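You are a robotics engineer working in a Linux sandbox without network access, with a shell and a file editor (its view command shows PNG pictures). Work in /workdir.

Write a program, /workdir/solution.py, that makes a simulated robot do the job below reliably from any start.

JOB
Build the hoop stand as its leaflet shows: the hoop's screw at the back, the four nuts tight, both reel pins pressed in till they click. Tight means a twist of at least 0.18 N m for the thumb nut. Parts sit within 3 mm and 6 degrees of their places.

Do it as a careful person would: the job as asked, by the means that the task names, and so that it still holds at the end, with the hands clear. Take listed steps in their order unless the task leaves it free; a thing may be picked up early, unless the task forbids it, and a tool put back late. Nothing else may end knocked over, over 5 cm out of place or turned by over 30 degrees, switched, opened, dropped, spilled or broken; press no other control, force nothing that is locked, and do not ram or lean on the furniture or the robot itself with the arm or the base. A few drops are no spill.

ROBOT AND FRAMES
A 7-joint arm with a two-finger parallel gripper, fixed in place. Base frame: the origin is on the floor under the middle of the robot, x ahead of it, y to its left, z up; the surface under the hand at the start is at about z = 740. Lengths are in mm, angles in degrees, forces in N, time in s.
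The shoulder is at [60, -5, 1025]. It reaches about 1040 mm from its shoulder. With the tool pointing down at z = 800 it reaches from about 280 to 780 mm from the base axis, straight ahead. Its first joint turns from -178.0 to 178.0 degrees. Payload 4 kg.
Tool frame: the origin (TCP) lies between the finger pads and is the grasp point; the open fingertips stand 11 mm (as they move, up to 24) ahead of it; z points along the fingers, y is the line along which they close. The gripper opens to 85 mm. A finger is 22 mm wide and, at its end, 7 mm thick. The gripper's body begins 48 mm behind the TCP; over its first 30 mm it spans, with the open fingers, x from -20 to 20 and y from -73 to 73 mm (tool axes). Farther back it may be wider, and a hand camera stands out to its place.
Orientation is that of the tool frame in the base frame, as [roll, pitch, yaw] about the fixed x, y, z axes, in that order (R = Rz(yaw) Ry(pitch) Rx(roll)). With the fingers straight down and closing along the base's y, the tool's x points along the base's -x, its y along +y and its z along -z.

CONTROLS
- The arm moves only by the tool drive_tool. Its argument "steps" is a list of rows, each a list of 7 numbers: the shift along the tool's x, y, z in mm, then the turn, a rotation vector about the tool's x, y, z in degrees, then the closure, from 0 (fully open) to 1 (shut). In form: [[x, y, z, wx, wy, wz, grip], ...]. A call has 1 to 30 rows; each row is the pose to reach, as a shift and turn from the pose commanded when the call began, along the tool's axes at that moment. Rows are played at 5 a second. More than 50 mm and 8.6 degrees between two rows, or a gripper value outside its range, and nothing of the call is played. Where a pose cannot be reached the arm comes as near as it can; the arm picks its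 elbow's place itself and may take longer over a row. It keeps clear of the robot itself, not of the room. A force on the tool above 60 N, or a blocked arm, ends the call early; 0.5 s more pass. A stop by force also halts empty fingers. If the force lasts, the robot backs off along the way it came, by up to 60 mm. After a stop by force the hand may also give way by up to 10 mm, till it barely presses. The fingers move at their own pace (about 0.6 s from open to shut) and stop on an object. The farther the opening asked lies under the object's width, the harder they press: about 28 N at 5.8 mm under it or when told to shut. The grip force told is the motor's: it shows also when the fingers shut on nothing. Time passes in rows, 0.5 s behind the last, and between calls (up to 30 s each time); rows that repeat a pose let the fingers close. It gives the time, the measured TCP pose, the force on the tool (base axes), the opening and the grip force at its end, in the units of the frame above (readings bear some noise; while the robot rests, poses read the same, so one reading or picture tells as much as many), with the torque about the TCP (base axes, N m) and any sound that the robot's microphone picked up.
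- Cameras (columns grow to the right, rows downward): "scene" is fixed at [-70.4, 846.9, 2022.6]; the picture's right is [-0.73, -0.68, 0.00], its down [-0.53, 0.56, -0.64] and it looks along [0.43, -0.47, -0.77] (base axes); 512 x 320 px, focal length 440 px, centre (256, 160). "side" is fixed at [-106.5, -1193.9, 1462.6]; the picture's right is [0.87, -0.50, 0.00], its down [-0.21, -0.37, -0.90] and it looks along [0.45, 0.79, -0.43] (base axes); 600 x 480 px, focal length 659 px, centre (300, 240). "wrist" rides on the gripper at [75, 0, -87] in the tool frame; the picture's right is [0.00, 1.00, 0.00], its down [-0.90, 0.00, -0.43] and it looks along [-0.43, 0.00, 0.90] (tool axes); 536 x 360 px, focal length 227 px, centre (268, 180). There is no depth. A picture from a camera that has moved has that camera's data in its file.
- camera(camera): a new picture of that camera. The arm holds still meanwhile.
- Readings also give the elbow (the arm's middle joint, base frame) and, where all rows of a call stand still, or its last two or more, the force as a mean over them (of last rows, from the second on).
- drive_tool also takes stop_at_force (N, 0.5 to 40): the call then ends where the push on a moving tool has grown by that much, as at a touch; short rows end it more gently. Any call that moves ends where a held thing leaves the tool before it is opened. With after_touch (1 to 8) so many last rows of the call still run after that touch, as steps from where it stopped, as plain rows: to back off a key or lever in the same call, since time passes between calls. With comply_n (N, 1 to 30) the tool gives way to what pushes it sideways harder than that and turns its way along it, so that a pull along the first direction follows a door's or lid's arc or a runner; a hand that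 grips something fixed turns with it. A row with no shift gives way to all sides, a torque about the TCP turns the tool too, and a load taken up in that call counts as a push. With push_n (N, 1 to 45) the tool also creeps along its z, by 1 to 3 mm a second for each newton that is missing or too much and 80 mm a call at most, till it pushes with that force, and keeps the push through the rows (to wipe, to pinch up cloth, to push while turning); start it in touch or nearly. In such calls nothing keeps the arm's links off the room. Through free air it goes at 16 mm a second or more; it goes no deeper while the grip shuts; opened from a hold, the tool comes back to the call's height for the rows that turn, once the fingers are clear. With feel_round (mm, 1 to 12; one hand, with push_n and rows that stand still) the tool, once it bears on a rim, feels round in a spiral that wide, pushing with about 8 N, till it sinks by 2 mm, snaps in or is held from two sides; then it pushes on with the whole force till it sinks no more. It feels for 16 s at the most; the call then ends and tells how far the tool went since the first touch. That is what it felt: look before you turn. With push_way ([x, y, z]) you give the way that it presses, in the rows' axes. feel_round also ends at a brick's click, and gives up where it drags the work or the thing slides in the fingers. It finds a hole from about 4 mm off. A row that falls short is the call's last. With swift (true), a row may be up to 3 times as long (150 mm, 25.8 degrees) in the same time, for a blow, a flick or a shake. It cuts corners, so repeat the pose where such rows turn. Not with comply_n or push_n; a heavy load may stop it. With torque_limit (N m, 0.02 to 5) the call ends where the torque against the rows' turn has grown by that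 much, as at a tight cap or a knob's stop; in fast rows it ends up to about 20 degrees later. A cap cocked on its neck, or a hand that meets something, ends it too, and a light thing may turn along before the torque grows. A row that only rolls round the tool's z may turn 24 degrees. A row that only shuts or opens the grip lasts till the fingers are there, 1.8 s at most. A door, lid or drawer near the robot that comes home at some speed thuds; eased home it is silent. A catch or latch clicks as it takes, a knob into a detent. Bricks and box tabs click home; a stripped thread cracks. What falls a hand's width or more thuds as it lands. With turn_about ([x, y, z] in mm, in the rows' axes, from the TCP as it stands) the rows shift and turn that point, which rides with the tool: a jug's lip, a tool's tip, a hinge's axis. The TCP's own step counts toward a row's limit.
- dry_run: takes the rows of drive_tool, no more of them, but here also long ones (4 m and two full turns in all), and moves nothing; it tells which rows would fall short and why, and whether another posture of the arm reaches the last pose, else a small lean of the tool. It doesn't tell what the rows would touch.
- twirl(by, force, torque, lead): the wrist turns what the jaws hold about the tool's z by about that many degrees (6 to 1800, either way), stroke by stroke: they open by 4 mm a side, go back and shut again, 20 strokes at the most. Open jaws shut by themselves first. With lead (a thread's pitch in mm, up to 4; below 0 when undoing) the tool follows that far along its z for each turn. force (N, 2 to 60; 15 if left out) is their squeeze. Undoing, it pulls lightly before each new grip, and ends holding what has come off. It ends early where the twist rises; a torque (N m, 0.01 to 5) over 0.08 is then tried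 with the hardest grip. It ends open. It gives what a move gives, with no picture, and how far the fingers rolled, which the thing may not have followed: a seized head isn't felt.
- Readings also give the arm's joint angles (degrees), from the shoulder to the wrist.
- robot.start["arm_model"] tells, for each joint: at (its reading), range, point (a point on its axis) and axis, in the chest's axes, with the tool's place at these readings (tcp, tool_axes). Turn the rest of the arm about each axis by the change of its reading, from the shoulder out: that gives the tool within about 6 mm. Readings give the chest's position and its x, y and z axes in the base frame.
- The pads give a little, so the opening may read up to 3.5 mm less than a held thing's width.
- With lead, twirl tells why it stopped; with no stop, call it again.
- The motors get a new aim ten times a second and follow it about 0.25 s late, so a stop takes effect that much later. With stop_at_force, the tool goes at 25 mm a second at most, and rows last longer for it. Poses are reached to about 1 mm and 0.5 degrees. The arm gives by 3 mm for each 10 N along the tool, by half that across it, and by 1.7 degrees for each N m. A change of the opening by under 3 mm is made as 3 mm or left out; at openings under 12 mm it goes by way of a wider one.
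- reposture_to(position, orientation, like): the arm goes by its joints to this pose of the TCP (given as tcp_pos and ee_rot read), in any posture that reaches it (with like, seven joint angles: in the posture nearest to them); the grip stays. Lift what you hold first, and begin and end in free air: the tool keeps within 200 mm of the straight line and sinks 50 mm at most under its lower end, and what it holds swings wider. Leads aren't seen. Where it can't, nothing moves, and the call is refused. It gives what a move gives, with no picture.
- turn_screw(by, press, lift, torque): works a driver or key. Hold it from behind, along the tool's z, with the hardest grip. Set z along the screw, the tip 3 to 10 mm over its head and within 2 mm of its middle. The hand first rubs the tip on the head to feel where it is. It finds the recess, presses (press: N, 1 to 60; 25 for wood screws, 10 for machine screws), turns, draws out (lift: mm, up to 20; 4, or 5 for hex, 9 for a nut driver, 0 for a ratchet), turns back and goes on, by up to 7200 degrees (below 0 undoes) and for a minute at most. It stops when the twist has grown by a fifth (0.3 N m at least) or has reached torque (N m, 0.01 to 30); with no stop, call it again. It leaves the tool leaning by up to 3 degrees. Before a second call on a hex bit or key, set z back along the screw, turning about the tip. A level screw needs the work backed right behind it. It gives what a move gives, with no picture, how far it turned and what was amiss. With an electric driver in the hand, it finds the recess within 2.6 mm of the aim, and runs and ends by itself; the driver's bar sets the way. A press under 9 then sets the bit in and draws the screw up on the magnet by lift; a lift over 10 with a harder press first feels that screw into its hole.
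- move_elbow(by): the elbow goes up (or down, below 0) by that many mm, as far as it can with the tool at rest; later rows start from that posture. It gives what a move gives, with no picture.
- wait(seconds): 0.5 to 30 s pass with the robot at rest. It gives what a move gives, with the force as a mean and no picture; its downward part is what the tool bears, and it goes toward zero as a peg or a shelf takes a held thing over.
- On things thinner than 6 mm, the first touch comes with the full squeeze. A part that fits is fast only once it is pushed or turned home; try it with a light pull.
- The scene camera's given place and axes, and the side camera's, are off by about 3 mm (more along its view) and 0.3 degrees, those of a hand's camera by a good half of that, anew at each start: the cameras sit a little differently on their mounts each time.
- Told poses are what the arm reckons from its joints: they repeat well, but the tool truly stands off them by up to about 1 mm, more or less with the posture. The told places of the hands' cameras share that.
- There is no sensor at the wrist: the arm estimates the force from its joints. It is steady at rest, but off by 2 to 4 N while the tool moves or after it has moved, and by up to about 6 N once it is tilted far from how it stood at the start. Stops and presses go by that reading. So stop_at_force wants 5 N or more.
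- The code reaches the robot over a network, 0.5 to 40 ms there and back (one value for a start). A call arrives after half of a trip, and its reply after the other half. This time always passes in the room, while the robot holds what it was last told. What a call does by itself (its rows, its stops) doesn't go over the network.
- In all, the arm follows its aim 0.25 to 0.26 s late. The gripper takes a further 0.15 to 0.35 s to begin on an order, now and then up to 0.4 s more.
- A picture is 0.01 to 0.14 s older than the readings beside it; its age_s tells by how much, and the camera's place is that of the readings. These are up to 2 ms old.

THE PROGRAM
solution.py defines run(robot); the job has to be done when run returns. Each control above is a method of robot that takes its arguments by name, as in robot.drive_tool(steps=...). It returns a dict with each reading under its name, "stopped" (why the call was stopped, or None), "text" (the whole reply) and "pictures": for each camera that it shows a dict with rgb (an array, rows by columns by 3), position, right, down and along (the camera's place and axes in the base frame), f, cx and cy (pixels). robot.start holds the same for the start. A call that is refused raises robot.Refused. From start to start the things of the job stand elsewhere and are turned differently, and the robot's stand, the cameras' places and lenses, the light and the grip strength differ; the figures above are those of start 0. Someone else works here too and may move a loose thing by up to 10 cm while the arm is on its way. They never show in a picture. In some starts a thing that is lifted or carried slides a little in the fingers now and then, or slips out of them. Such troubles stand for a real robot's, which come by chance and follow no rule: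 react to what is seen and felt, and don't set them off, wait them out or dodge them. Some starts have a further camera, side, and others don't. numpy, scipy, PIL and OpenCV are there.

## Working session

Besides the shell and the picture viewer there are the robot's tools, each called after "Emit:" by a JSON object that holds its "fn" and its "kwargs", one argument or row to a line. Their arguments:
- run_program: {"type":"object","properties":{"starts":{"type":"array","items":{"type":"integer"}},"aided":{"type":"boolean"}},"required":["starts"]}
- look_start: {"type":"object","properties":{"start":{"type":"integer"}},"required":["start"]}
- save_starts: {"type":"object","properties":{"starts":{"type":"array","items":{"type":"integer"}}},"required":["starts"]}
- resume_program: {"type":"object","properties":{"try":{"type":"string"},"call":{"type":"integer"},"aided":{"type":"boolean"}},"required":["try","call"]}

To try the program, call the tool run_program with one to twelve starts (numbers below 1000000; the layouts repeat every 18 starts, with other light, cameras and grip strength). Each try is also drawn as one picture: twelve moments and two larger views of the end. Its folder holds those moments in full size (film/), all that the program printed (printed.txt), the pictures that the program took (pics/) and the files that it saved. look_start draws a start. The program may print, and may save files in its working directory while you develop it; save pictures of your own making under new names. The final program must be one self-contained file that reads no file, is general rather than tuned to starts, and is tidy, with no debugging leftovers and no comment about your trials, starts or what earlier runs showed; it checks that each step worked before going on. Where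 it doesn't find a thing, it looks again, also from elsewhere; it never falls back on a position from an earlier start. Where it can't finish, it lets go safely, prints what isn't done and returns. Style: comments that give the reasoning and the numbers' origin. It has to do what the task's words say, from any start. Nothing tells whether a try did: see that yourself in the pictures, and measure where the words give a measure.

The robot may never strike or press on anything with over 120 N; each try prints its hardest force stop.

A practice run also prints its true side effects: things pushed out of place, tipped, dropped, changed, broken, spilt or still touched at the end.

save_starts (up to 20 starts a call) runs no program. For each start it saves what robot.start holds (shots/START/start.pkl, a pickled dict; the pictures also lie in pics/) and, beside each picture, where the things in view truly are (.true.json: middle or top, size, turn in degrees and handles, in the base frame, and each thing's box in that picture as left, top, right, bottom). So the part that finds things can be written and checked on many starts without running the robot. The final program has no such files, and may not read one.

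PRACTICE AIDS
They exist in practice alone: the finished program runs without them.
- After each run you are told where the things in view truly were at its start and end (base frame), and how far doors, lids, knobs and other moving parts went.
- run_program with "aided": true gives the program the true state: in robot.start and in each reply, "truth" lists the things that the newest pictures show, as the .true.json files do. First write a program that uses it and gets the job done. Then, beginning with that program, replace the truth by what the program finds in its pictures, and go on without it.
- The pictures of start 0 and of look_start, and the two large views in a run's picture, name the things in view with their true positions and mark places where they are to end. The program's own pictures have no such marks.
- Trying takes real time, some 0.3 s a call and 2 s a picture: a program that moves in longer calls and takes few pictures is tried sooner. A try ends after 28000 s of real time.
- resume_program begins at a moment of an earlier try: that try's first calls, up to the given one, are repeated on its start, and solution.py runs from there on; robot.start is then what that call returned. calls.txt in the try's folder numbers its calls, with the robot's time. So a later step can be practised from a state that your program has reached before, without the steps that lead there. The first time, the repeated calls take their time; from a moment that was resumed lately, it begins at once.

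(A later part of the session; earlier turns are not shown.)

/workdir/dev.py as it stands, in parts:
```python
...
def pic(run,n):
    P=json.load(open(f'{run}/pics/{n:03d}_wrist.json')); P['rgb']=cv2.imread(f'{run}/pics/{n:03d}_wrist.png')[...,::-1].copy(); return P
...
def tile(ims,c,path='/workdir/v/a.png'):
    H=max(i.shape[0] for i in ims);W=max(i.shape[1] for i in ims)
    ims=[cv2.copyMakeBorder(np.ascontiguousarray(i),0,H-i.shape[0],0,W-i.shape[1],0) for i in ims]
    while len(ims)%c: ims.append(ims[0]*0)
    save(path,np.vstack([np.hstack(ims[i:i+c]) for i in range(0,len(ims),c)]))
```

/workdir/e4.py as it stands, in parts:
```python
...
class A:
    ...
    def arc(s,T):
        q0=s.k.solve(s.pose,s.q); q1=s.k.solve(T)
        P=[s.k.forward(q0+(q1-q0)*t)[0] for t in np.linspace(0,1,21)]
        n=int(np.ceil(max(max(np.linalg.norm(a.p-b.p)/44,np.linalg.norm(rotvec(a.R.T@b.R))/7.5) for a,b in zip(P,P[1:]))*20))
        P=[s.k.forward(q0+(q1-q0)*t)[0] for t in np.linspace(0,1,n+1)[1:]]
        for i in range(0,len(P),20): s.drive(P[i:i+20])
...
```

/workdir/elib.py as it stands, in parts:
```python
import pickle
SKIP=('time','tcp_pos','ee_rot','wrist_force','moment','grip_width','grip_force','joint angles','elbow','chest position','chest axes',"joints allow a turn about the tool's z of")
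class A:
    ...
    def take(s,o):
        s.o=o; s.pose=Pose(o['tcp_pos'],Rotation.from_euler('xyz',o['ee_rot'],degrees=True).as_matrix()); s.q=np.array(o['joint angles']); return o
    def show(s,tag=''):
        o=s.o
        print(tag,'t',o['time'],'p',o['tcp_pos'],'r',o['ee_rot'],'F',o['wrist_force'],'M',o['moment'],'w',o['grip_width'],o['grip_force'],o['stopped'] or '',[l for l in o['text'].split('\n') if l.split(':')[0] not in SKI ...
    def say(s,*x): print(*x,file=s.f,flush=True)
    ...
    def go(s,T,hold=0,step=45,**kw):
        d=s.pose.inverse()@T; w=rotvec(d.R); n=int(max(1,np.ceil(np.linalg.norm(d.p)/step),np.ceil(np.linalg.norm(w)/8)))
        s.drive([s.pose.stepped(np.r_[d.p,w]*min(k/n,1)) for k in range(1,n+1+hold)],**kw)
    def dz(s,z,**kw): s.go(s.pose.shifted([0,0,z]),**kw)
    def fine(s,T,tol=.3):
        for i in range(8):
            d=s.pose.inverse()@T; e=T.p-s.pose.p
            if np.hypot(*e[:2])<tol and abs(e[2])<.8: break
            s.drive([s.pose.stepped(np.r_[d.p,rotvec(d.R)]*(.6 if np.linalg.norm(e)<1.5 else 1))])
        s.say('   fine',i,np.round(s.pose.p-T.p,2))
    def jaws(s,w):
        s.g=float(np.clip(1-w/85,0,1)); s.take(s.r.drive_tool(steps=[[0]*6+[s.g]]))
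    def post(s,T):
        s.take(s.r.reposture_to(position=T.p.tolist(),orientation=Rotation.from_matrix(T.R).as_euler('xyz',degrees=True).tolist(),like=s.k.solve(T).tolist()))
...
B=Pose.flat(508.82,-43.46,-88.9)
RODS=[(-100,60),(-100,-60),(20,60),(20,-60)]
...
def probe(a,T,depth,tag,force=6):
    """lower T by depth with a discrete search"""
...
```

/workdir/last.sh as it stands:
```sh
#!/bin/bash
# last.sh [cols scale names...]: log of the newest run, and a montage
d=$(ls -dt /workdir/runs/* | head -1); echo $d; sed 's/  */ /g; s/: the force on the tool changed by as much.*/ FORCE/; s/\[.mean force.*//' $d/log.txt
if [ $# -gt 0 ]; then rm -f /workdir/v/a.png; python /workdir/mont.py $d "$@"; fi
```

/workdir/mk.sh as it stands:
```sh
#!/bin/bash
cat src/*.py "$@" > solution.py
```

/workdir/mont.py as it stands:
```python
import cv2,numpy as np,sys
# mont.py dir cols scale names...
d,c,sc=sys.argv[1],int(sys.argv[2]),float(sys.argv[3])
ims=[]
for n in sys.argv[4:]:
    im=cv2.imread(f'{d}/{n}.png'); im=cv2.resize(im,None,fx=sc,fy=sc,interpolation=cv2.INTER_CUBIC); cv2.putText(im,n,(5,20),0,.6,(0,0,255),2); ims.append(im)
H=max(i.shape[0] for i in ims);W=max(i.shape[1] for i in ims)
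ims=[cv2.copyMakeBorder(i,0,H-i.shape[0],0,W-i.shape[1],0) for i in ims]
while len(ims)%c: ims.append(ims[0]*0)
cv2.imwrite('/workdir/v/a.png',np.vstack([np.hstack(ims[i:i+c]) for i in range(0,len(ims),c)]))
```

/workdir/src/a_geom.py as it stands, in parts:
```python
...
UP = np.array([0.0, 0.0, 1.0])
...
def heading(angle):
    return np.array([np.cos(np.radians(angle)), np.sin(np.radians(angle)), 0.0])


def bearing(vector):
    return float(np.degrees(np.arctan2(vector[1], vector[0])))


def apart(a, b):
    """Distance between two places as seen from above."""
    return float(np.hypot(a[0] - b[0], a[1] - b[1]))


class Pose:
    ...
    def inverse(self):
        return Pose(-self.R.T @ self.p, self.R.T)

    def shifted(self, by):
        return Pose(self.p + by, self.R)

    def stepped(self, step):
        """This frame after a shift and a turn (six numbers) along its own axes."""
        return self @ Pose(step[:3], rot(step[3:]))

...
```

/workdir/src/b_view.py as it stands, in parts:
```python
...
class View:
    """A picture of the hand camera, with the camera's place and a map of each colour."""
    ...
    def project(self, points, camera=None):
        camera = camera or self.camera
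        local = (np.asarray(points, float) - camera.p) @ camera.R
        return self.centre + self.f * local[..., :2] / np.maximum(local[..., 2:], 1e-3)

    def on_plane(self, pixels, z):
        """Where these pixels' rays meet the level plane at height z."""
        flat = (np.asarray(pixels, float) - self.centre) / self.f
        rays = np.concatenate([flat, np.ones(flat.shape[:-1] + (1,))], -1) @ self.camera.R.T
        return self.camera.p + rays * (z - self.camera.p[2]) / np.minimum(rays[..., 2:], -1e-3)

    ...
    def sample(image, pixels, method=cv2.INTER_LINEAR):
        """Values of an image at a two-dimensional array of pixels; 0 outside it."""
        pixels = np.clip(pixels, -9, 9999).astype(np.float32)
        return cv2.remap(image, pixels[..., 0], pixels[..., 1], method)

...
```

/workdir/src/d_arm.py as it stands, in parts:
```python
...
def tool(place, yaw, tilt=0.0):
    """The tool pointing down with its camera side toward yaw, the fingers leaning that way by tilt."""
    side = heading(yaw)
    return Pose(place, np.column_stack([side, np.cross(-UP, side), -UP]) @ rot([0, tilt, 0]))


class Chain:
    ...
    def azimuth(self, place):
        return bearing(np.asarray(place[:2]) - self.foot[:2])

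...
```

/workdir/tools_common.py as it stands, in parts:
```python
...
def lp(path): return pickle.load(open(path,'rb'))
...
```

```bash
cd /workdir; python - <<'E'
from dev import *
mount,_=lp('runs/007_start4/mount.pkl')
v=View(lp('runs/007_start4/pin0.pkl')['P'],mount)
a=v.on_plane([382.5,81],749); b=v.on_plane([391.5,151],743); print(a,b,np.linalg.norm(a-b),bearing(a-b), v.on_plane([267.5,135],775))
for n in ('n2d','n2e1770','n3d'): print([(t['centre'],t['yaw']) for t in lp(f'runs/016_start4/{n}.pkl')['truth'] if 'nut' in t['name']])
E
cat > e13.py <<'E'
def nuts(a,robot):
    def stroke(R,z,deg,first,limit,per=24):
        az=a.k.azimuth(R); n=int(np.ceil(deg/per))
        a.take(robot.drive_tool(steps=[[0,0,0,0,0,deg*(i+1)/n,a.g] for i in range(n)],torque_limit=limit))
    def back(R,z):
        a.g=1-35/85; deg=a.q[6]+155; n=int(np.ceil(deg/24)); t=a.o['time']
        a.take(robot.drive_tool(steps=[[0]*6+[a.g]]+[[0,0,0,0,0,-deg*(i+1)/n,a.g] for i in range(n)])); t1=a.o['time']
        T=tool([*R[:2],z],a.pose.yaw); e=a.pose.p-T.p
        a.go(T); a.jaws(21); a.say('   back',round(t1-t,1),round(a.o['time']-t1,1),np.round(e,1),a.q,a.o['grip_width'],a.o['grip_force'])
    def tr(R):
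        o=robot.camera(camera='wrist'); return [(t['name'][-4:],t['centre'],t['yaw'],t['tilt']) for t in o['truth'] if ('nut' in t['name'] and apart(t['centre'],R)<15) or 'base' in t['name'] or 'clamp' in t['name']]
    for k,((x,y),rod,dy) in enumerate(zip(((352,85),(366,-37)),(RODS[1],RODS[2]),(0,80))):
        az=a.k.azimuth([x,y]); G=tool([x,y,766.5],az+dy)
        a.post(G.shifted([0,0,150])); a.jaws(42); a.go(G); a.fine(G); a.jaws(0); a.dz(140)
        R=B([*rod,0])+[-.4,0,0]; T=tool([R[0],R[1],889.5+3],a.k.azimuth(R)+60); a.post(T.shifted([0,0,8])); 
        probe(a,T,8.5,'nut',5); R=a.pose.p.copy(); z=R[2]; done=0
        while done<(1880 if k==0 else 2700):
            j=a.q[6]; t=a.o['time']; deg=min(155-j,(1900 if k==0 else 2800)-done)
            stroke(R,z,deg,0,.12); done+=a.q[6]-j; a.show(f'stroke {done:.0f} in {a.o["time"]-t:.1f}'); a.say('     ',tr(R))
            if a.o['stopped'] and done>1700: break
            if done<1880 or k: back(R,z-done/360)
        if k:
            back(R,z-done/360); a.jaws(0)
            for lim in (.1,.2,.3,.3,.45,.7):
                j=a.q[6]; a.take(robot.drive_tool(steps=[[0,0,0,0,0,3*(i+1),1] for i in range(20)],torque_limit=lim)); a.show(f'lim {lim} went {a.q[6]-j:.1f}'); a.say('     ',tr(R))
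                a.jaws(35); a.jaws(0); a.show('   regrip')
        a.jaws(40); a.dz(40)
def press(a,tag,robot):
    for f in (5,10,15,22,30):
        d=a.pose.R.T@-UP; a.take(robot.drive_tool(steps=[[*(d*(i+1)*1.5),0,0,0,1] for i in range(12)],stop_at_force=f)); a.pic(f'{tag}{f}',truth='pin')
        if 'click' in a.o['text']: break
def pins(a,robot):
    G=tool([401.3,-259.4,800],-80); a.post(G.shifted([0,0,110])); a.jaws(24); a.go(G); a.fine(G); a.pic('a0'); a.jaws(0); a.pic('a1',truth='pin'); a.dz(50); a.pic('a2',truth='pin')
    R=B([100,62,0]); T=tool([*R[:2],762+50+3],-80); a.go(T.shifted([0,0,35])); a.fine(T); a.pic('a3',truth='pin')
    press(a,'a',robot); a.jaws(24); a.dz(60); a.pic('a4',truth='pin')
    C=np.array(COLLAR); yaw=YAW; ax=heading(yaw)*np.cos(np.radians(7))+UP*np.sin(np.radians(7))
    P=C-ax*18; G=tool([*P[:2],740+26.5],yaw-180+0); a.jaws(22); a.dz(40); a.post(G.shifted([0,0,130])); a.go(G.shifted([0,0,30])); a.pic('b0'); a.go(G,stop_at_force=8); a.pic('b1'); a.jaws(0); a.dz(30); a.pic('b2')
    G=tool([420,-560,740+27],-60+180); a.dz(100); a.post(G.shifted([0,0,130])); a.go(G.shifted([0,0,10])); a.go(G,stop_at_force=6); a.jaws(22); a.dz(60); a.pic('b3')
    C=G.p*[1,1,0]+heading(-60)*18+[0,0,749]; G=tool([0,0,0],-60,55); G=G.shifted(C*[1,1,0]-heading(-60)*21+[0,0,741.5]-G([-11,0,24]))
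    a.post(G.shifted([0,0,130])); a.go(G.shifted([0,0,20])); a.go(G,stop_at_force=8); a.pic('b4'); a.pic('b4s','side'); a.jaws(0); a.pic('b5'); a.dz(120); a.pic('b6')
    ax=heading(-60)*np.cos(np.radians(7))+UP*np.sin(np.radians(7)); tip=G.inverse()(C+ax*15)
    T=tool([0,0,0],-90,-42); T=T.shifted(B([100,8,26])-T(tip)); a.post(T.shifted([0,0,90])); a.go(T); a.fine(T); a.pic('b7'); a.pic('b7s','side'); press(a,'b',robot); a.jaws(22); a.go(a.pose.stepped([0,0,-30,0,0,0])); a.dz(80); a.pic('b8')
def run(robot):
    a=A(robot)
    (nuts if a.o['time']>100 else pins)(a,robot)
E
```

```text
[ 381.49 -352.16  749.  ] [ 330.28 -332.47  743.  ] 55.18999476748129 -21.02590121726154 [ 401.78 -258.82  775.  ]
[([446.0, 56.0, 859.0], 88.0), ([569.0, -62.0, 859.0], 95.0), ([567.0, 58.0, 870.0], 108.0), ([315.0, -173.0, 747.0], -26.0)]
[([446.0, 55.0, 859.0], 88.0), ([568.0, -62.0, 859.0], 95.0), ([614.0, 6.0, 753.0], 105.0), ([315.0, -173.0, 747.0], -26.0)]
[([446.0, 55.0, 859.0], 88.0), ([568.0, -62.0, 859.0], 95.0), ([614.0, 6.0, 753.0], 105.0), ([291.0, -67.0, 747.0], -105.0)]
```

```bash
cd /workdir; sed -i 's/COLLAR/[381.5,-352.2,749]/; s/YAW/-21/; s/yaw-180+0/yaw/; s/\[420,-560,740+27\],-60+180/[470,-560,740+27],-30/; s/heading(-60)/heading(-30)/g; s/tool(\[0,0,0\],-60,55)/tool([0,0,0],-30,55)/' e13.py; ./mk.sh elib.py e13.py
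```

```text
(no output)
```

Emit:
{"fn": "run_program", "kwargs": {
  "starts": [4],
  "aided": true
}}

```text
start 4: the program ran to its end; ended at 96 s after 76 calls; force stops 0; side effects: none; picture: runs/018_start4/film.png
truly, at the start (base frame, mm): hoop stand base middle [508.0, -43.0, 801.0], turned -89.0 degrees; seat ring middle [344.0, 209.0, 746.0], turned -85.0 degrees; embroidery hoop middle [545.0, -304.0, 748.0], turned -15.0 degrees; clamp ring middle [534.0, 190.0, 744.0], turned -88.0 degrees; stand pillar middle [694.0, 318.0, 767.0], turned 48.0 degrees; stand pillar middle [417.0, 438.0, 767.0], turned 111.0 degrees; stand pillar middle [694.0, 378.0, 767.0], turned -83.0 degrees; stand pillar middle [442.0, 344.0, 767.0], turned 13.0 degrees; purple floss reel middle [299.0, -402.0, 761.0], turned -90.0 degrees; green floss reel middle [594.0, -516.0, 761.0], turned -101.0 degrees; pincushion middle [381.0, -413.0, 760.0], turned -141.0 degrees; thumb nut middle [352.0, 85.0, 747.0], turned -97.0 degrees; thumb nut middle [366.0, -37.0, 747.0], turned -13.0 degrees; thumb nut middle [301.0, -99.0, 747.0], turned 154.0 degrees; thumb nut middle [315.0, -173.0, 747.0], turned -26.0 degrees; reel pin middle [401.0, -259.0, 785.0], turned -86.0 degrees
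truly, at the end (base frame, mm): hoop stand base middle [509.0, -43.0, 801.0], turned -89.0 degrees; seat ring middle [344.0, 209.0, 746.0], turned -85.0 degrees; embroidery hoop middle [545.0, -304.0, 748.0], turned -15.0 degrees; clamp ring middle [534.0, 190.0, 744.0], turned -88.0 degrees; stand pillar middle [694.0, 318.0, 767.0], turned 48.0 degrees; stand pillar middle [417.0, 438.0, 767.0], turned 111.0 degrees; stand pillar middle [694.0, 378.0, 767.0], turned -83.0 degrees; stand pillar middle [442.0, 344.0, 767.0], turned 13.0 degrees; purple floss reel middle [299.0, -402.0, 761.0], turned -90.0 degrees; green floss reel middle [594.0, -516.0, 761.0], turned -101.0 degrees; pincushion middle [381.0, -413.0, 760.0], turned -141.0 degrees; thumb nut middle [352.0, 85.0, 747.0], turned -97.0 degrees; thumb nut middle [366.0, -37.0, 747.0], turned -13.0 degrees; thumb nut middle [301.0, -99.0, 747.0], turned 154.0 degrees; thumb nut middle [315.0, -173.0, 747.0], turned -26.0 degrees; reel pin middle [573.0, -142.0, 787.0], turned -89.0 degrees
```

```bash
cd /workdir; ./last.sh 4 .8 a0 a3 a4 b0 b2 b3 b4 b4s b6 b7 b7s b8
```

```text
/workdir/runs/018_start4
 fine 5 [-0.2 0.1 -0.1]
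a0 t 12.0 p [401.1, -259.3, 799.9] r [-179.9, 0.4, -80.1] F [-0.6, 0.0, 0.1] M [-0.16, -0.03, -0.12] w 24.4 0.1 
a1 t 13.1 p [401.0, -259.4, 799.9] r [-179.9, 0.4, -80.1] F [-0.7, 0.0, 0.1] M [-0.15, -0.04, -0.12] w 6.0 30.7 
 [('el pin', [401.0, -259.0, 785.0], -87.0, 0)]
a2 t 14.0 p [400.9, -259.1, 850.5] r [-179.9, 0.4, -80.0] F [-0.7, -0.2, 0.4] M [-0.11, -0.13, -0.22] w 6.0 31.6 
 [('el pin', [401.0, -258.0, 836.0], -87.0, 0)]
 fine 2 [-0.03 -0.25 -0.1 ]
a3 t 18.5 p [572.7, -142.5, 814.9] r [179.9, -0.3, -80.1] F [1.0, -1.5, -0.5] M [-0.12, 0.04, -0.04] w 6.0 31.0 
 [('el pin', [573.0, -142.0, 800.0], -87.0, 1)]
a5 t 20.0 p [572.4, -142.2, 811.2] r [179.8, -0.3, -80.1] F [0.2, -1.0, 0.2] M [0.14, 0.16, -0.04] w 6.0 31.2 stopped in row 5 FORCE
 [('el pin', [572.0, -142.0, 796.0], -87.0, 1)]
a10 t 22.2 p [572.5, -142.3, 806.2] r [179.8, -0.4, -80.1] F [0.2, -2.4, 0.4] M [0.2, 0.09, 0.05] w 6.0 31.4 stopped in row 8 FORCE
 [('el pin', [572.0, -142.0, 792.0], -87.0, 1)]
a15 t 24.3 p [572.1, -142.2, 803.1] r [-179.9, -0.2, -80.1] F [0.6, -2.3, -3.8] M [0.21, 0.15, 0.15] w 6.0 31.2 stopped in row 8 FORCE
 [('el pin', [572.0, -142.0, 789.0], -87.0, 1)]
a22 t 27.2 p [572.8, -142.1, 801.3] r [-179.9, -0.2, -80.1] F [-1.0, -1.9, 0.2] M [0.2, 0.03, -0.03] w 6.0 30.9 stopped in row 12 FORCE
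 [('el pin', [573.0, -142.0, 787.0], -88.0, 0)]
a30 t 30.2 p [573.4, -142.9, 796.5] r [-179.8, -0.3, -80.1] F [-6.2, -0.9, 23.4] M [0.16, 0.09, 0.07] w 6.0 31.4 
 [('el pin', [573.0, -142.0, 787.0], -88.0, 1)]
a4 t 33.1 p [572.6, -142.2, 843.0] r [-179.9, -0.2, -80.1] F [0.3, -1.2, 0.4] M [-0.05, -0.13, -0.07] w 24.0 0.1 
 [('el pin', [573.0, -142.0, 787.0], -89.0, 1)]
b0 t 41.4 p [364.7, -346.2, 795.9] r [-179.9, 0.2, -21.0] F [-0.6, -0.5, 0.3] M [0.1, -0.05, 0.04] w 20.8 0.0 
b1 t 43.1 p [364.8, -346.0, 767.5] r [-179.9, 0.1, -21.0] F [0.0, -0.6, 2.0] M [-0.2, 0.08, 0.2] w 20.8 0.1 
b2 t 45.0 p [364.6, -345.8, 797.4] r [-179.9, 0.1, -20.5] F [1.3, -0.8, -0.3] M [0.08, 0.13, 0.0] w 17.2 33.0 
b3 t 54.7 p [469.8, -560.1, 827.8] r [179.8, 0.1, -30.3] F [-0.1, -2.2, 1.3] M [0.31, -0.14, 0.09] w 22.0 0.1 
b4 t 63.9 p [455.5, -551.8, 763.7] r [180.0, -54.8, -30.0] F [2.7, -2.0, 2.9] M [0.36, 0.41, 0.28] w 22.0 0.1 
b4s t 63.9 p [455.5, -551.8, 763.7] r [180.0, -54.8, -30.0] F [2.7, -2.0, 2.9] M [0.36, 0.41, 0.28] w 22.0 0.1 
b5 t 65.1 p [455.5, -551.7, 764.6] r [180.0, -54.8, -30.0] F [2.0, -2.2, 3.8] M [0.33, 0.38, 0.16] w 5.6 31.7 
b6 t 66.3 p [454.7, -552.1, 884.7] r [180.0, -54.8, -30.0] F [1.8, -0.6, 0.8] M [0.02, 0.0, -0.1] w 5.6 31.6 
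 fine 2 [ 0.06 -0.06 0.27]
b7 t 79.8 p [518.8, -162.7, 813.5] r [179.9, 42.0, -90.0] F [0.3, -0.5, -0.4] M [-0.03, -0.04, -0.02] w 5.6 31.4 
b7s t 79.8 p [518.8, -162.7, 813.5] r [179.9, 42.0, -90.0] F [0.3, -0.5, -0.4] M [-0.03, -0.04, -0.02] w 5.6 31.4 
b5 t 82.2 p [519.0, -162.3, 804.0] r [179.9, 42.0, -90.0] F [1.1, 0.7, -1.4] M [-0.12, 0.03, 0.17] w 5.6 31.3 stopped in row 9 FORCE
 [('el pin', [573.0, -142.0, 787.0], -89.0, 1)]
b10 t 84.1 p [519.5, -162.5, 802.4] r [179.9, 42.0, -90.0] F [0.3, 0.3, 0.5] M [-0.19, -0.02, 0.16] w 5.6 31.2 stopped in row 7 FORCE
 [('el pin', [573.0, -142.0, 787.0], -89.0, 1)]
b15 t 86.8 p [519.4, -162.4, 797.5] r [179.9, 42.4, -90.0] F [0.0, 1.2, 0.7] M [-0.17, 0.06, 0.03] w 5.6 31.5 stopped in row 10 FORCE
 [('el pin', [573.0, -142.0, 787.0], -89.0, 1)]
b22 t 89.7 p [519.4, -162.5, 793.9] r [179.9, 42.7, -89.9] F [0.9, 1.7, 0.1] M [-0.17, -0.02, 0.1] w 5.6 31.6 stopped in row 12 FORCE
 [('el pin', [573.0, -142.0, 787.0], -89.0, 1)]
b30 t 92.8 p [519.4, -162.9, 793.6] r [-180.0, 42.9, -90.0] F [0.2, 0.2, 2.9] M [-0.22, -0.04, 0.15] w 5.6 31.4 stopped in row 12 FORCE
 [('el pin', [573.0, -142.0, 787.0], -89.0, 0)]
b8 t 95.5 p [518.6, -183.0, 895.1] r [179.9, 42.0, -90.1] F [0.4, -0.5, -0.8] M [-0.09, -0.16, 0.06] w 22.0 0.0 
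```

View /workdir/v/a.png

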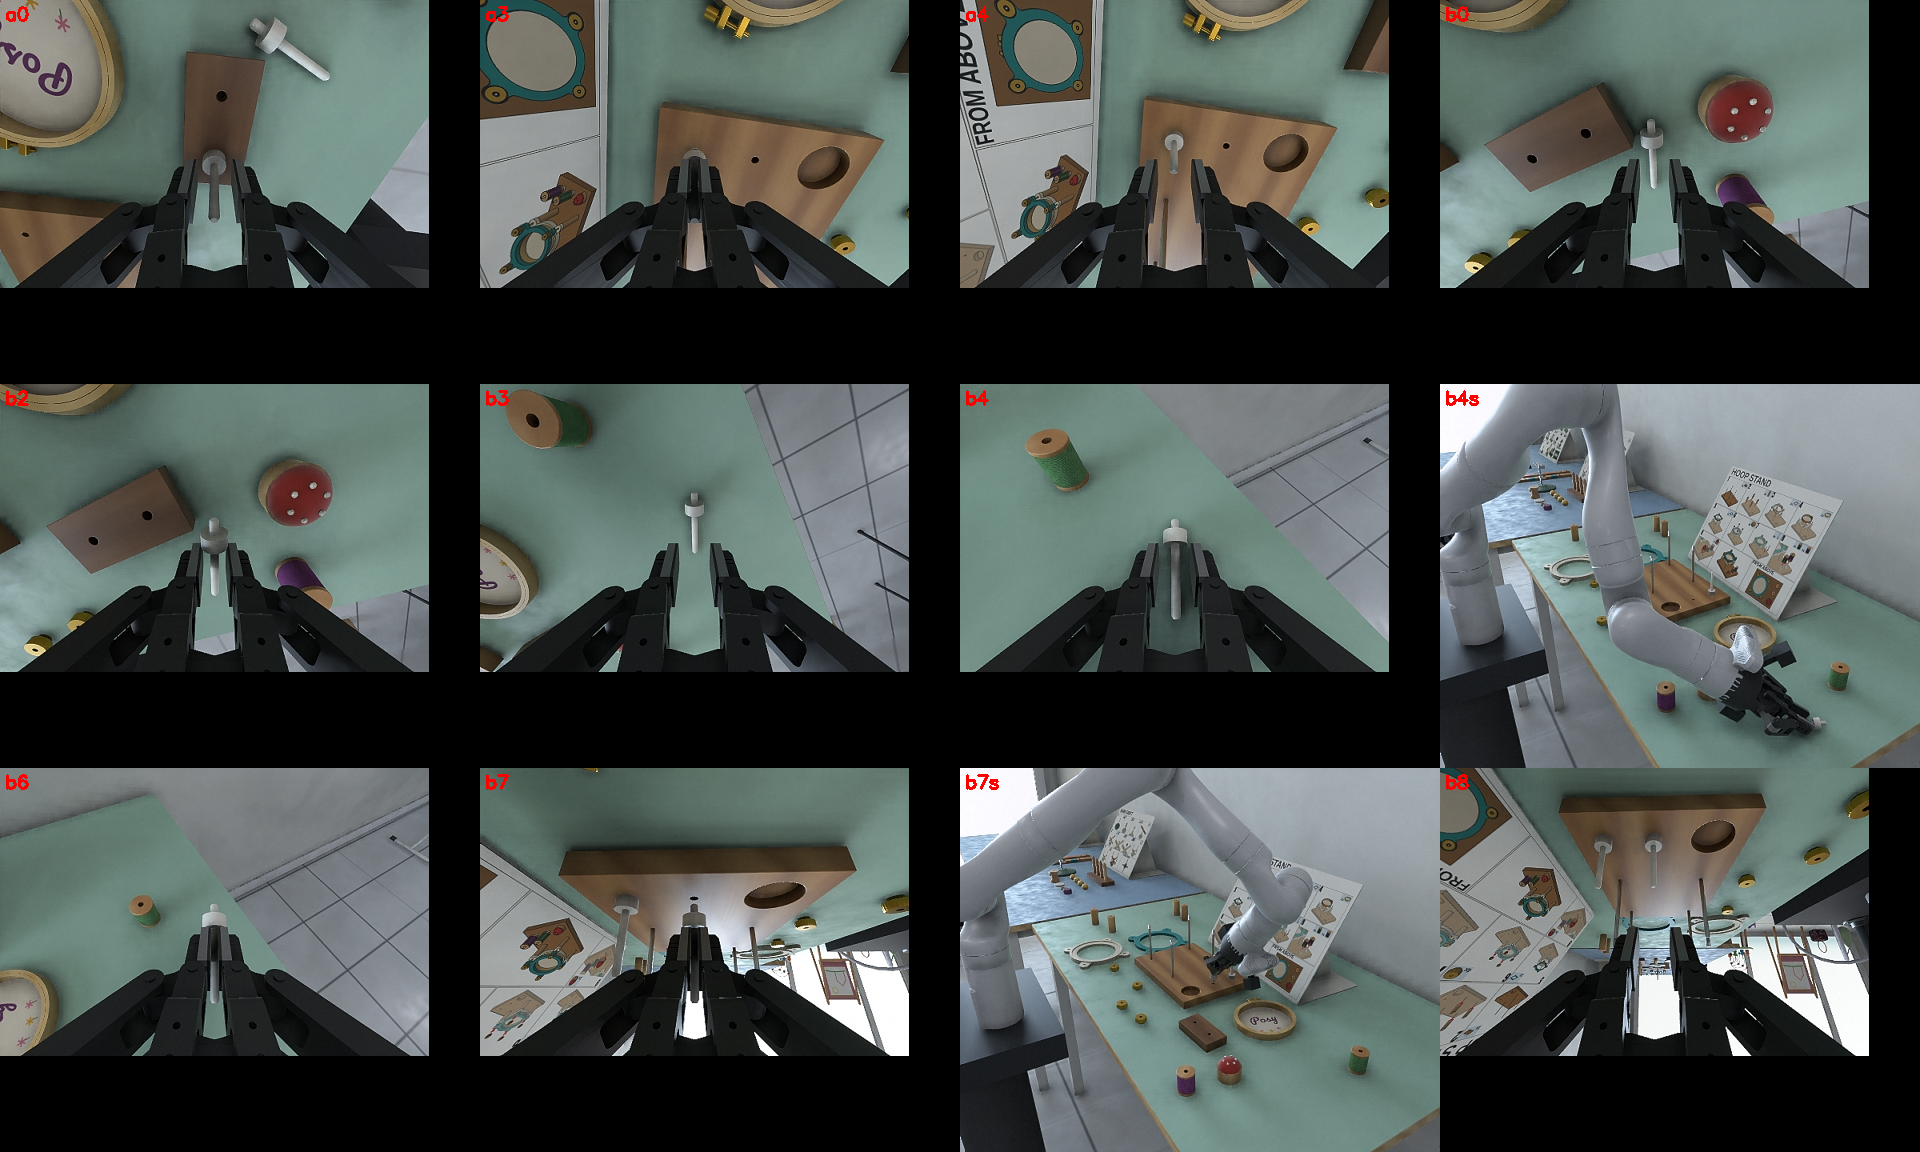

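```bash
cd /workdir; grep -E '^(a|b)(5|10|15|22|30) ' runs/018*/log.txt | cut -c130-520; cat runs/018*/calls.txt | sed -n 18,34p; grep -il 'click\|sound\|heard' runs/*/log.txt runs/*/printed.txt; python mont.py runs/018_start4 3 1 a15 a22 a4 b15 b22 b30; python - <<'E'
import cv2
im=cv2.imread('/workdir/v/a.png'); t=[im[r*360+130:r*360+250,c*536+208:c*536+328] for r in (0,1) for c in range(3)]
import numpy as np
cv2.imwrite('/workdir/v/a.png',cv2.resize(np.hstack(t),None,fx=2.5,fy=2.5,interpolation=cv2.INTER_CUBIC))
E
```

```text
he force on the tool changed by as much as was asked; the commanded pose now lies on the row's line, as far along as the tool got  ['stopped in row 5']
e force on the tool changed by as much as was asked; the commanded pose now lies on the row's line, as far along as the tool got  ['stopped in row 8']
 the force on the tool changed by as much as was asked; the commanded pose now lies on the row's line, as far along as the tool got ['heard: snap'] ['heard', 'stopped in row 8']
: the force on the tool changed by as much as was asked; the commanded pose now lies on the row's line, as far along as the tool got  ['stopped in row 12']

4, -2.03, 3.39]'] ['mean force']
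he force on the tool changed by as much as was asked; the commanded pose now lies on the row's line, as far along as the tool got  ['stopped in row 9']
the force on the tool changed by as much as was asked; the commanded pose now lies on the row's line, as far along as the tool got  ['stopped in row 7']
the force on the tool changed by as much as was asked; the commanded pose now lies on the row's line, as far along as the tool got ['heard: snap'] ['heard', 'stopped in row 10']
the force on the tool changed by as much as was asked; the commanded pose now lies on the row's line, as far along as the tool got  ['stopped in row 12']
: the force on the tool changed by as much as was asked; the commanded pose now lies on the row's line, as far along as the tool got  ['stopped in row 12']
18 20.0 s drive_tool
19 20.0 s camera
20 22.2 s drive_tool
21 22.2 s camera
22 24.3 s drive_tool
23 24.3 s camera
24 27.2 s drive_tool
25 27.2 s camera
26 30.2 s drive_tool
27 30.2 s camera
28 32.2 s drive_tool
29 33.1 s drive_tool
30 33.1 s camera
31 34.3 s drive_tool
32 35.0 s drive_tool
33 40.3 s reposture_to
34 41.4 s drive_tool
runs/016_start4/log.txt
runs/018_start4/log.txt
```

View /workdir/v/a.png

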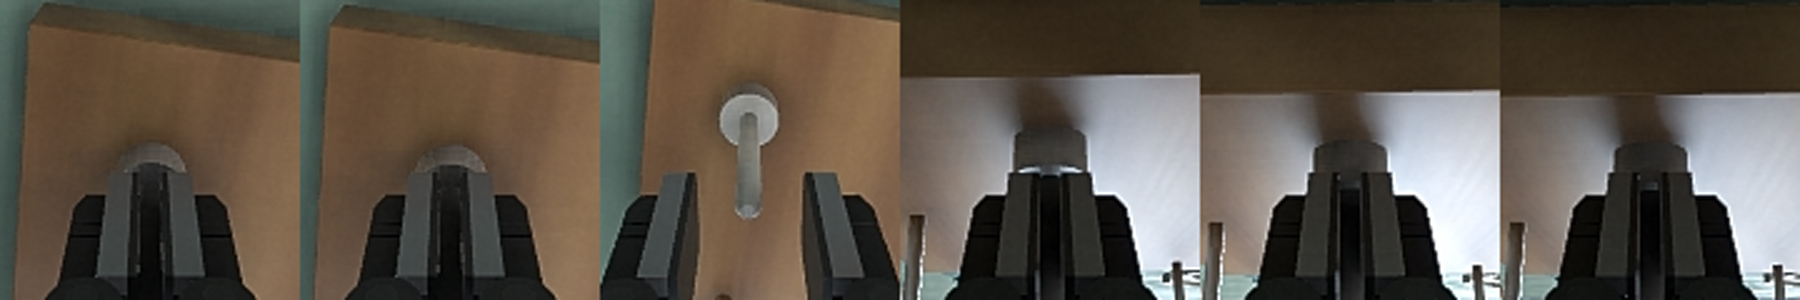

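```bash
cd /workdir; grep -o 'heard[^]]*' runs/016*/log.txt; grep -n heard runs/016*/log.txt | cut -c1-30
```

```text
heard: thud', 'fingers rolled: 130.0', 'strokes: 2', 'stopped: the grip shut on nothing'
heard', 'fingers rolled', 'strokes'
32:n2e1770 t 625.0 p [567.3, 5
```

Emit:
{"fn": "resume_program", "kwargs": {
  "try": "014_start4",
  "call": 197,
  "aided": true
}}

```text
start 4: the program crashed; ended at 253 s after 34 calls; force stops 0; side effects: stand nut0 is still touched; picture: runs/019_start4/film.png
truly, at the start (base frame, mm): hoop stand base middle [508.0, -43.0, 801.0], turned -89.0 degrees; seat ring middle [344.0, 209.0, 746.0], turned -85.0 degrees; embroidery hoop middle [545.0, -304.0, 748.0], turned -15.0 degrees; clamp ring middle [534.0, 190.0, 744.0], turned -88.0 degrees; stand pillar middle [694.0, 318.0, 767.0], turned 48.0 degrees; stand pillar middle [417.0, 438.0, 767.0], turned 111.0 degrees; stand pillar middle [694.0, 378.0, 767.0], turned -83.0 degrees; stand pillar middle [442.0, 344.0, 767.0], turned 13.0 degrees; purple floss reel middle [299.0, -402.0, 761.0], turned -90.0 degrees; green floss reel middle [594.0, -516.0, 761.0], turned -101.0 degrees; pincushion middle [381.0, -413.0, 760.0], turned -141.0 degrees; thumb nut middle [352.0, 85.0, 747.0], turned -97.0 degrees; thumb nut middle [366.0, -37.0, 747.0], turned -13.0 degrees; thumb nut middle [301.0, -99.0, 747.0], turned 154.0 degrees; thumb nut middle [315.0, -173.0, 747.0], turned -26.0 degrees; reel pin middle [401.0, -259.0, 785.0], turned -86.0 degrees
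truly, at the end (base frame, mm): hoop stand base middle [508.0, -43.0, 801.0], turned -89.0 degrees; seat ring middle [507.0, -3.0, 823.0], turned -89.0 degrees; embroidery hoop middle [513.0, -3.0, 834.0], turned -89.0 degrees; clamp ring middle [507.0, -3.0, 846.0], turned -89.0 degrees; stand pillar middle [568.0, -62.0, 789.0], turned 25.0 degrees; stand pillar middle [446.0, 56.0, 789.0], turned 67.0 degrees; stand pillar middle [448.0, -65.0, 789.0], turned -107.0 degrees; stand pillar middle [566.0, 58.0, 789.0], turned -24.0 degrees; purple floss reel middle [299.0, -402.0, 761.0], turned -90.0 degrees; green floss reel middle [594.0, -516.0, 761.0], turned -101.0 degrees; pincushion middle [381.0, -413.0, 760.0], turned -141.0 degrees; thumb nut middle [446.0, 56.0, 863.0], turned -155.0 degrees; thumb nut middle [366.0, -37.0, 747.0], turned -13.0 degrees; thumb nut middle [301.0, -99.0, 747.0], turned 154.0 degrees; thumb nut middle [315.0, -173.0, 747.0], turned -26.0 degrees; reel pin middle [401.0, -259.0, 785.0], turned -86.0 degrees
Traceback (most recent call last):
  File "solution.py", line 454, in run
    (nuts if a.o['time']>100 else pins)(a,robot)
    ~~~~~~~~~~~~~~~~~~~~~~~~~~~~~~~~~~~^^^^^^^^^
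  File "solution.py", line 428, in nuts
    stroke(R,z,deg,0,.12); done+=a.q[6]-j; a.show(f'stroke {done:.0f} in {a.o["time"]-t:.1f}'); a.say('     ',tr(R))
    ~~~~~~^^^^^^^^^^^^^^^
  File "solution.py", line 413, in stroke
    a.take(robot.drive_tool(steps=[[0,0,0,0,0,deg*(i+1)/n,a.g] for i in range(n)],torque_limit=limit))
           ~~~~~~~~~~~~~~~~^^^^^^^^^^^^^^^^^^^^^^^^^^^^^^^^^^^^^^^^^^^^^^^^^^^^^^^^^^^^^^^^^^^^^^^^^^
Refused: the rows must be a list of 1 to 30 entries
```

```bash
cd /workdir; sed 's/  */ /g; s/: the force on the tool changed by as much[^[]*/ FORCE/; s/\[.mean force[^]]*\]//; s/; the commanded pose[^[]*//; s/\.0,/,/g' runs/019*/log.txt
```

```text
 fine 7 [ 0.2 -0.2 0.2]
 fine 7 [-0.11 0.13 0.5 ]
nut probe t 240.6 p [446.1, 55, 883.0] r [-179.8, -0.3, 68.2] F [0.9, -2.7, 0.6] M [0.11, 0.32, 0.23] w 25.2 32.7 
stroke -52 in 1.6 t 242.2 p [446.1, 55.7, 882.5] r [-179.9, 0.1, -27.2] F [-1.6, -3.2, -1.3] M [0.21, 0.04, -0.17] w 24.8 32.7 
 [('base', [508, -43, 801.0], -89, 0), ('ring', [507, -4, 846.0], -89, 0), (' nut', [446, 56, 864.0], -138, 0)]
 back 3.2 1.8 [ 1. 0. -0.4] [-28.1 33.3 -52.4 110.2 33.1 52.7 95. ] 25.2 19.0
stroke -60 in 1.0 t 248.2 p [445.7, 56.2, 882.7] r [-179.8, -0.4, 119.6] F [-0.6, -0.9, 1.9] M [-0.01, -0.03, 0.04] w 25.2 19.2 stopped in row 2: the torque grew by the amount asked['stopped in row 2']
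 [('base', [508, -43, 801.0], -89, 0), ('ring', [507, -4, 846.0], -89, 0), (' nut', [446, 56, 863.0], -155, 0)]
 back 3.1 1.9 [-1.3 1.5 -0.7] [ -29.5 88.4 -120.2 110. 77.2 117.4 175.4] 25.2 18.6
```

```bash
cd /workdir; cat > e14.py <<'E'
def run(robot):
    a=A(robot); R=[446,56,930]; az=a.k.azimuth(R); T=tool(R,az+130); a.post(T); a.show('post')
    def rep(tag,t): a.say(tag,round(a.o['time']-t,1),np.round(a.pose.p-R,1),round(a.pose.yaw,1),round(180-a.pose.lean,1),a.q,a.o["joints allow a turn about the tool's z of"],a.o['stopped'])
    for k in range(3):
        for sg in (1,-1):
            t=a.o['time']; a.take(robot.drive_tool(steps=[[0,0,0,0,0,sg*260*(i+1)/11,.6] for i in range(11)])); rep('roll',t)
    t=a.o['time']; a.take(robot.move_elbow(by=200)); rep('elbow',t)
    for i in range(5):
        t=a.o['time']; a.take(robot.drive_tool(steps=[[0,0,0,0,0,52*(i+1)/3,.6] for i in range(3)])); rep('part',t)
    t=a.o['time']; a.take(robot.move_elbow(by=200)); rep('elbow',t)
    for R,dy in (([400,500,900],0),([300,-450,900],90),([650,100,900],-60),([300,0,900],0)):
        t=a.o['time']; a.arc(tool(R,a.k.azimuth(R)+dy)); rep('arc',t)
        t=a.o['time']; a.take(robot.move_elbow(by=200)); rep('elbow',t)
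    for R,dy in (([400,500,900],0),([300,-450,900],90),([650,100,900],-60),([300,0,900],0)):
        t=a.o['time']; a.post(tool(R,a.k.azimuth(R)+dy)); rep('post',t)
E
./mk.sh elib.py e14.py
```

```text
(no output)
```

Emit:
{"fn": "run_program", "kwargs": {
  "starts": [4],
  "aided": true
}}

```text
start 4: the program crashed; ended at 40 s after 8 calls; force stops 0; side effects: none; picture: runs/020_start4/film.png
truly, at the start (base frame, mm): hoop stand base middle [508.0, -43.0, 801.0], turned -89.0 degrees; seat ring middle [344.0, 209.0, 746.0], turned -85.0 degrees; embroidery hoop middle [545.0, -304.0, 748.0], turned -15.0 degrees; clamp ring middle [534.0, 190.0, 744.0], turned -88.0 degrees; stand pillar middle [694.0, 318.0, 767.0], turned 48.0 degrees; stand pillar middle [417.0, 438.0, 767.0], turned 111.0 degrees; stand pillar middle [694.0, 378.0, 767.0], turned -83.0 degrees; stand pillar middle [442.0, 344.0, 767.0], turned 13.0 degrees; purple floss reel middle [299.0, -402.0, 761.0], turned -90.0 degrees; green floss reel middle [594.0, -516.0, 761.0], turned -101.0 degrees; pincushion middle [381.0, -413.0, 760.0], turned -141.0 degrees; thumb nut middle [352.0, 85.0, 747.0], turned -97.0 degrees; thumb nut middle [366.0, -37.0, 747.0], turned -13.0 degrees; thumb nut middle [301.0, -99.0, 747.0], turned 154.0 degrees; thumb nut middle [315.0, -173.0, 747.0], turned -26.0 degrees; reel pin middle [401.0, -259.0, 785.0], turned -86.0 degrees
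truly, at the end (base frame, mm): hoop stand base middle [508.0, -43.0, 801.0], turned -89.0 degrees; seat ring middle [344.0, 209.0, 746.0], turned -85.0 degrees; embroidery hoop middle [545.0, -304.0, 748.0], turned -15.0 degrees; clamp ring middle [534.0, 190.0, 744.0], turned -88.0 degrees; stand pillar middle [694.0, 318.0, 767.0], turned 48.0 degrees; stand pillar middle [417.0, 438.0, 767.0], turned 111.0 degrees; stand pillar middle [694.0, 378.0, 767.0], turned -83.0 degrees; stand pillar middle [442.0, 344.0, 767.0], turned 13.0 degrees; purple floss reel middle [299.0, -402.0, 761.0], turned -90.0 degrees; green floss reel middle [594.0, -516.0, 761.0], turned -101.0 degrees; pincushion middle [381.0, -413.0, 760.0], turned -141.0 degrees; thumb nut middle [352.0, 85.0, 747.0], turned -97.0 degrees; thumb nut middle [366.0, -37.0, 747.0], turned -13.0 degrees; thumb nut middle [301.0, -99.0, 747.0], turned 154.0 degrees; thumb nut middle [315.0, -173.0, 747.0], turned -26.0 degrees; reel pin middle [401.0, -259.0, 785.0], turned -86.0 degrees
Traceback (most recent call last):
  File "solution.py", line 416, in run
    t=a.o['time']; a.take(robot.move_elbow(by=200)); rep('elbow',t)
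                                                     ~~~^^^^^^^^^^^
  File "solution.py", line 412, in rep
    def rep(tag,t): a.say(tag,round(a.o['time']-t,1),np.round(a.pose.p-R,1),round(a.pose.yaw,1),round(180-a.pose.lean,1),a.q,a.o["joints allow a turn about the tool's z of"],a.o['stopped'])
                                                                                                                             ~~~^^^^^^^^^^^^^^^^^^^^^^^^^^^^^^^^^^^^^^^^^^^^^
KeyError: "joints allow a turn about the tool's z of"
```

```bash
cd /workdir; ./last.sh
```

```text
/workdir/runs/020_start4
post t 14.2 p [445.7, 55.7, 929.7] r [-179.8, 0.2, 138.2] F [2.3, -1.0, 2.0] M [-0.2, 0.46, -0.06] w 85.2 0.1 
roll 4.2 [0.6 0.8 0.2] -122.1 0.2 [ 60. 57.5 102.4 108.8 -55.5 89.7 -69.8] [120.0, -300.0] None
roll 3.7 [ 0.3 -0.4 0.4] 138.3 0.0 [-39.9 46.2 -82.7 105.4 48. 74.2 81.8] [310.0, -120.0] None
roll 3.6 [0.2 0.8 0.7] -121.8 0.3 [ 60.2 57.4 102.4 108.8 -55.4 89.5 -69.6] [120.0, -300.0] None
roll 3.7 [ 0.4 -0.1 0.5] 138.4 0.1 [-39.9 46.2 -82.8 105.4 48.1 74.2 81.8] [310.0, -120.0] None
roll 3.7 [0.1 0.3 0.2] -121.7 0.4 [ 60.1 57.3 102.4 109.1 -55.6 89.4 -69.2] [120.0, -300.0] None
roll 4.4 [-0.1 0. -0.1] 138.2 0.3 [-40. 46. -82.8 105.8 48.2 73.8 81.5] [310.0, -120.0] None
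```

```bash
cd /workdir; python - <<'E'
from dev import *
mount,_=lp('runs/007_start4/mount.pkl')
ims=[]
for f in ('runs/007_start4/reel0','runs/007_start4/g40','runs/007_start4/g70','runs/007_start4/g100'):
    D=lp(f+'.pkl'); im=np.clip(D['P']['rgb'][180:,:300].astype(float)*1.5,0,255).astype(np.uint8); im=cv2.resize(im,None,fx=3,fy=3,interpolation=cv2.INTER_CUBIC)
    for u in range(0,300,20): cv2.line(im,(u*3,0),(u*3,540),(255,255,0) if u%100 else (255,0,0),1); cv2.putText(im,str(u),(u*3+2,12),0,.4,(255,0,0))
    for w in range(180,360,20): cv2.line(im,(0,(w-180)*3),(900,(w-180)*3),(255,255,0),1); cv2.putText(im,str(w),(0,(w-180)*3+24),0,.4,(255,0,0))
    cv2.putText(im,str(D['w']),(60,50),0,1,(0,0,255),2); ims.append(im)
def side(f,c,top,half=30):
    v=View(lp(f+'.pkl')['P'],mount); R=np.r_[c,740.]; w=(v.camera.p-R)*[1,1,0]; w/=np.linalg.norm(w); s=np.cross(UP,w)
    u,z=np.meshgrid(np.arange(-half,half,.2),np.arange(top,top-80,-.2))
    im=np.clip(v.sample(v.rgb,v.project(R+u[...,None]*s+z[...,None]*UP),cv2.INTER_CUBIC)*1.3,0,255).astype(np.uint8)
    for zz in range(-10,top,10): cv2.line(im,(0,int((top-zz)/.2)),(300,int((top-zz)/.2)),(255,255,0)); cv2.putText(im,str(zz),(0,int((top-zz)/.2)),0,.4,(255,0,0))
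    return im
A=np.hstack([side('runs/018_start4/b4',[594,-516],60),side('runs/018_start4/b6',[594,-516],60),side('runs/018_start4/a0',[381,-413],60)*0+side('runs/007_start4/hoop0',[381,-413],60)])
B=np.hstack([side('runs/007_start4/pin0',[381,-413],60),side('runs/007_start4/pin0',[299,-402],60),side('runs/018_start4/b7',[572.6,-142.3],70)])
tile(ims+[A,B],2)
E
```

```text
(no output)
```

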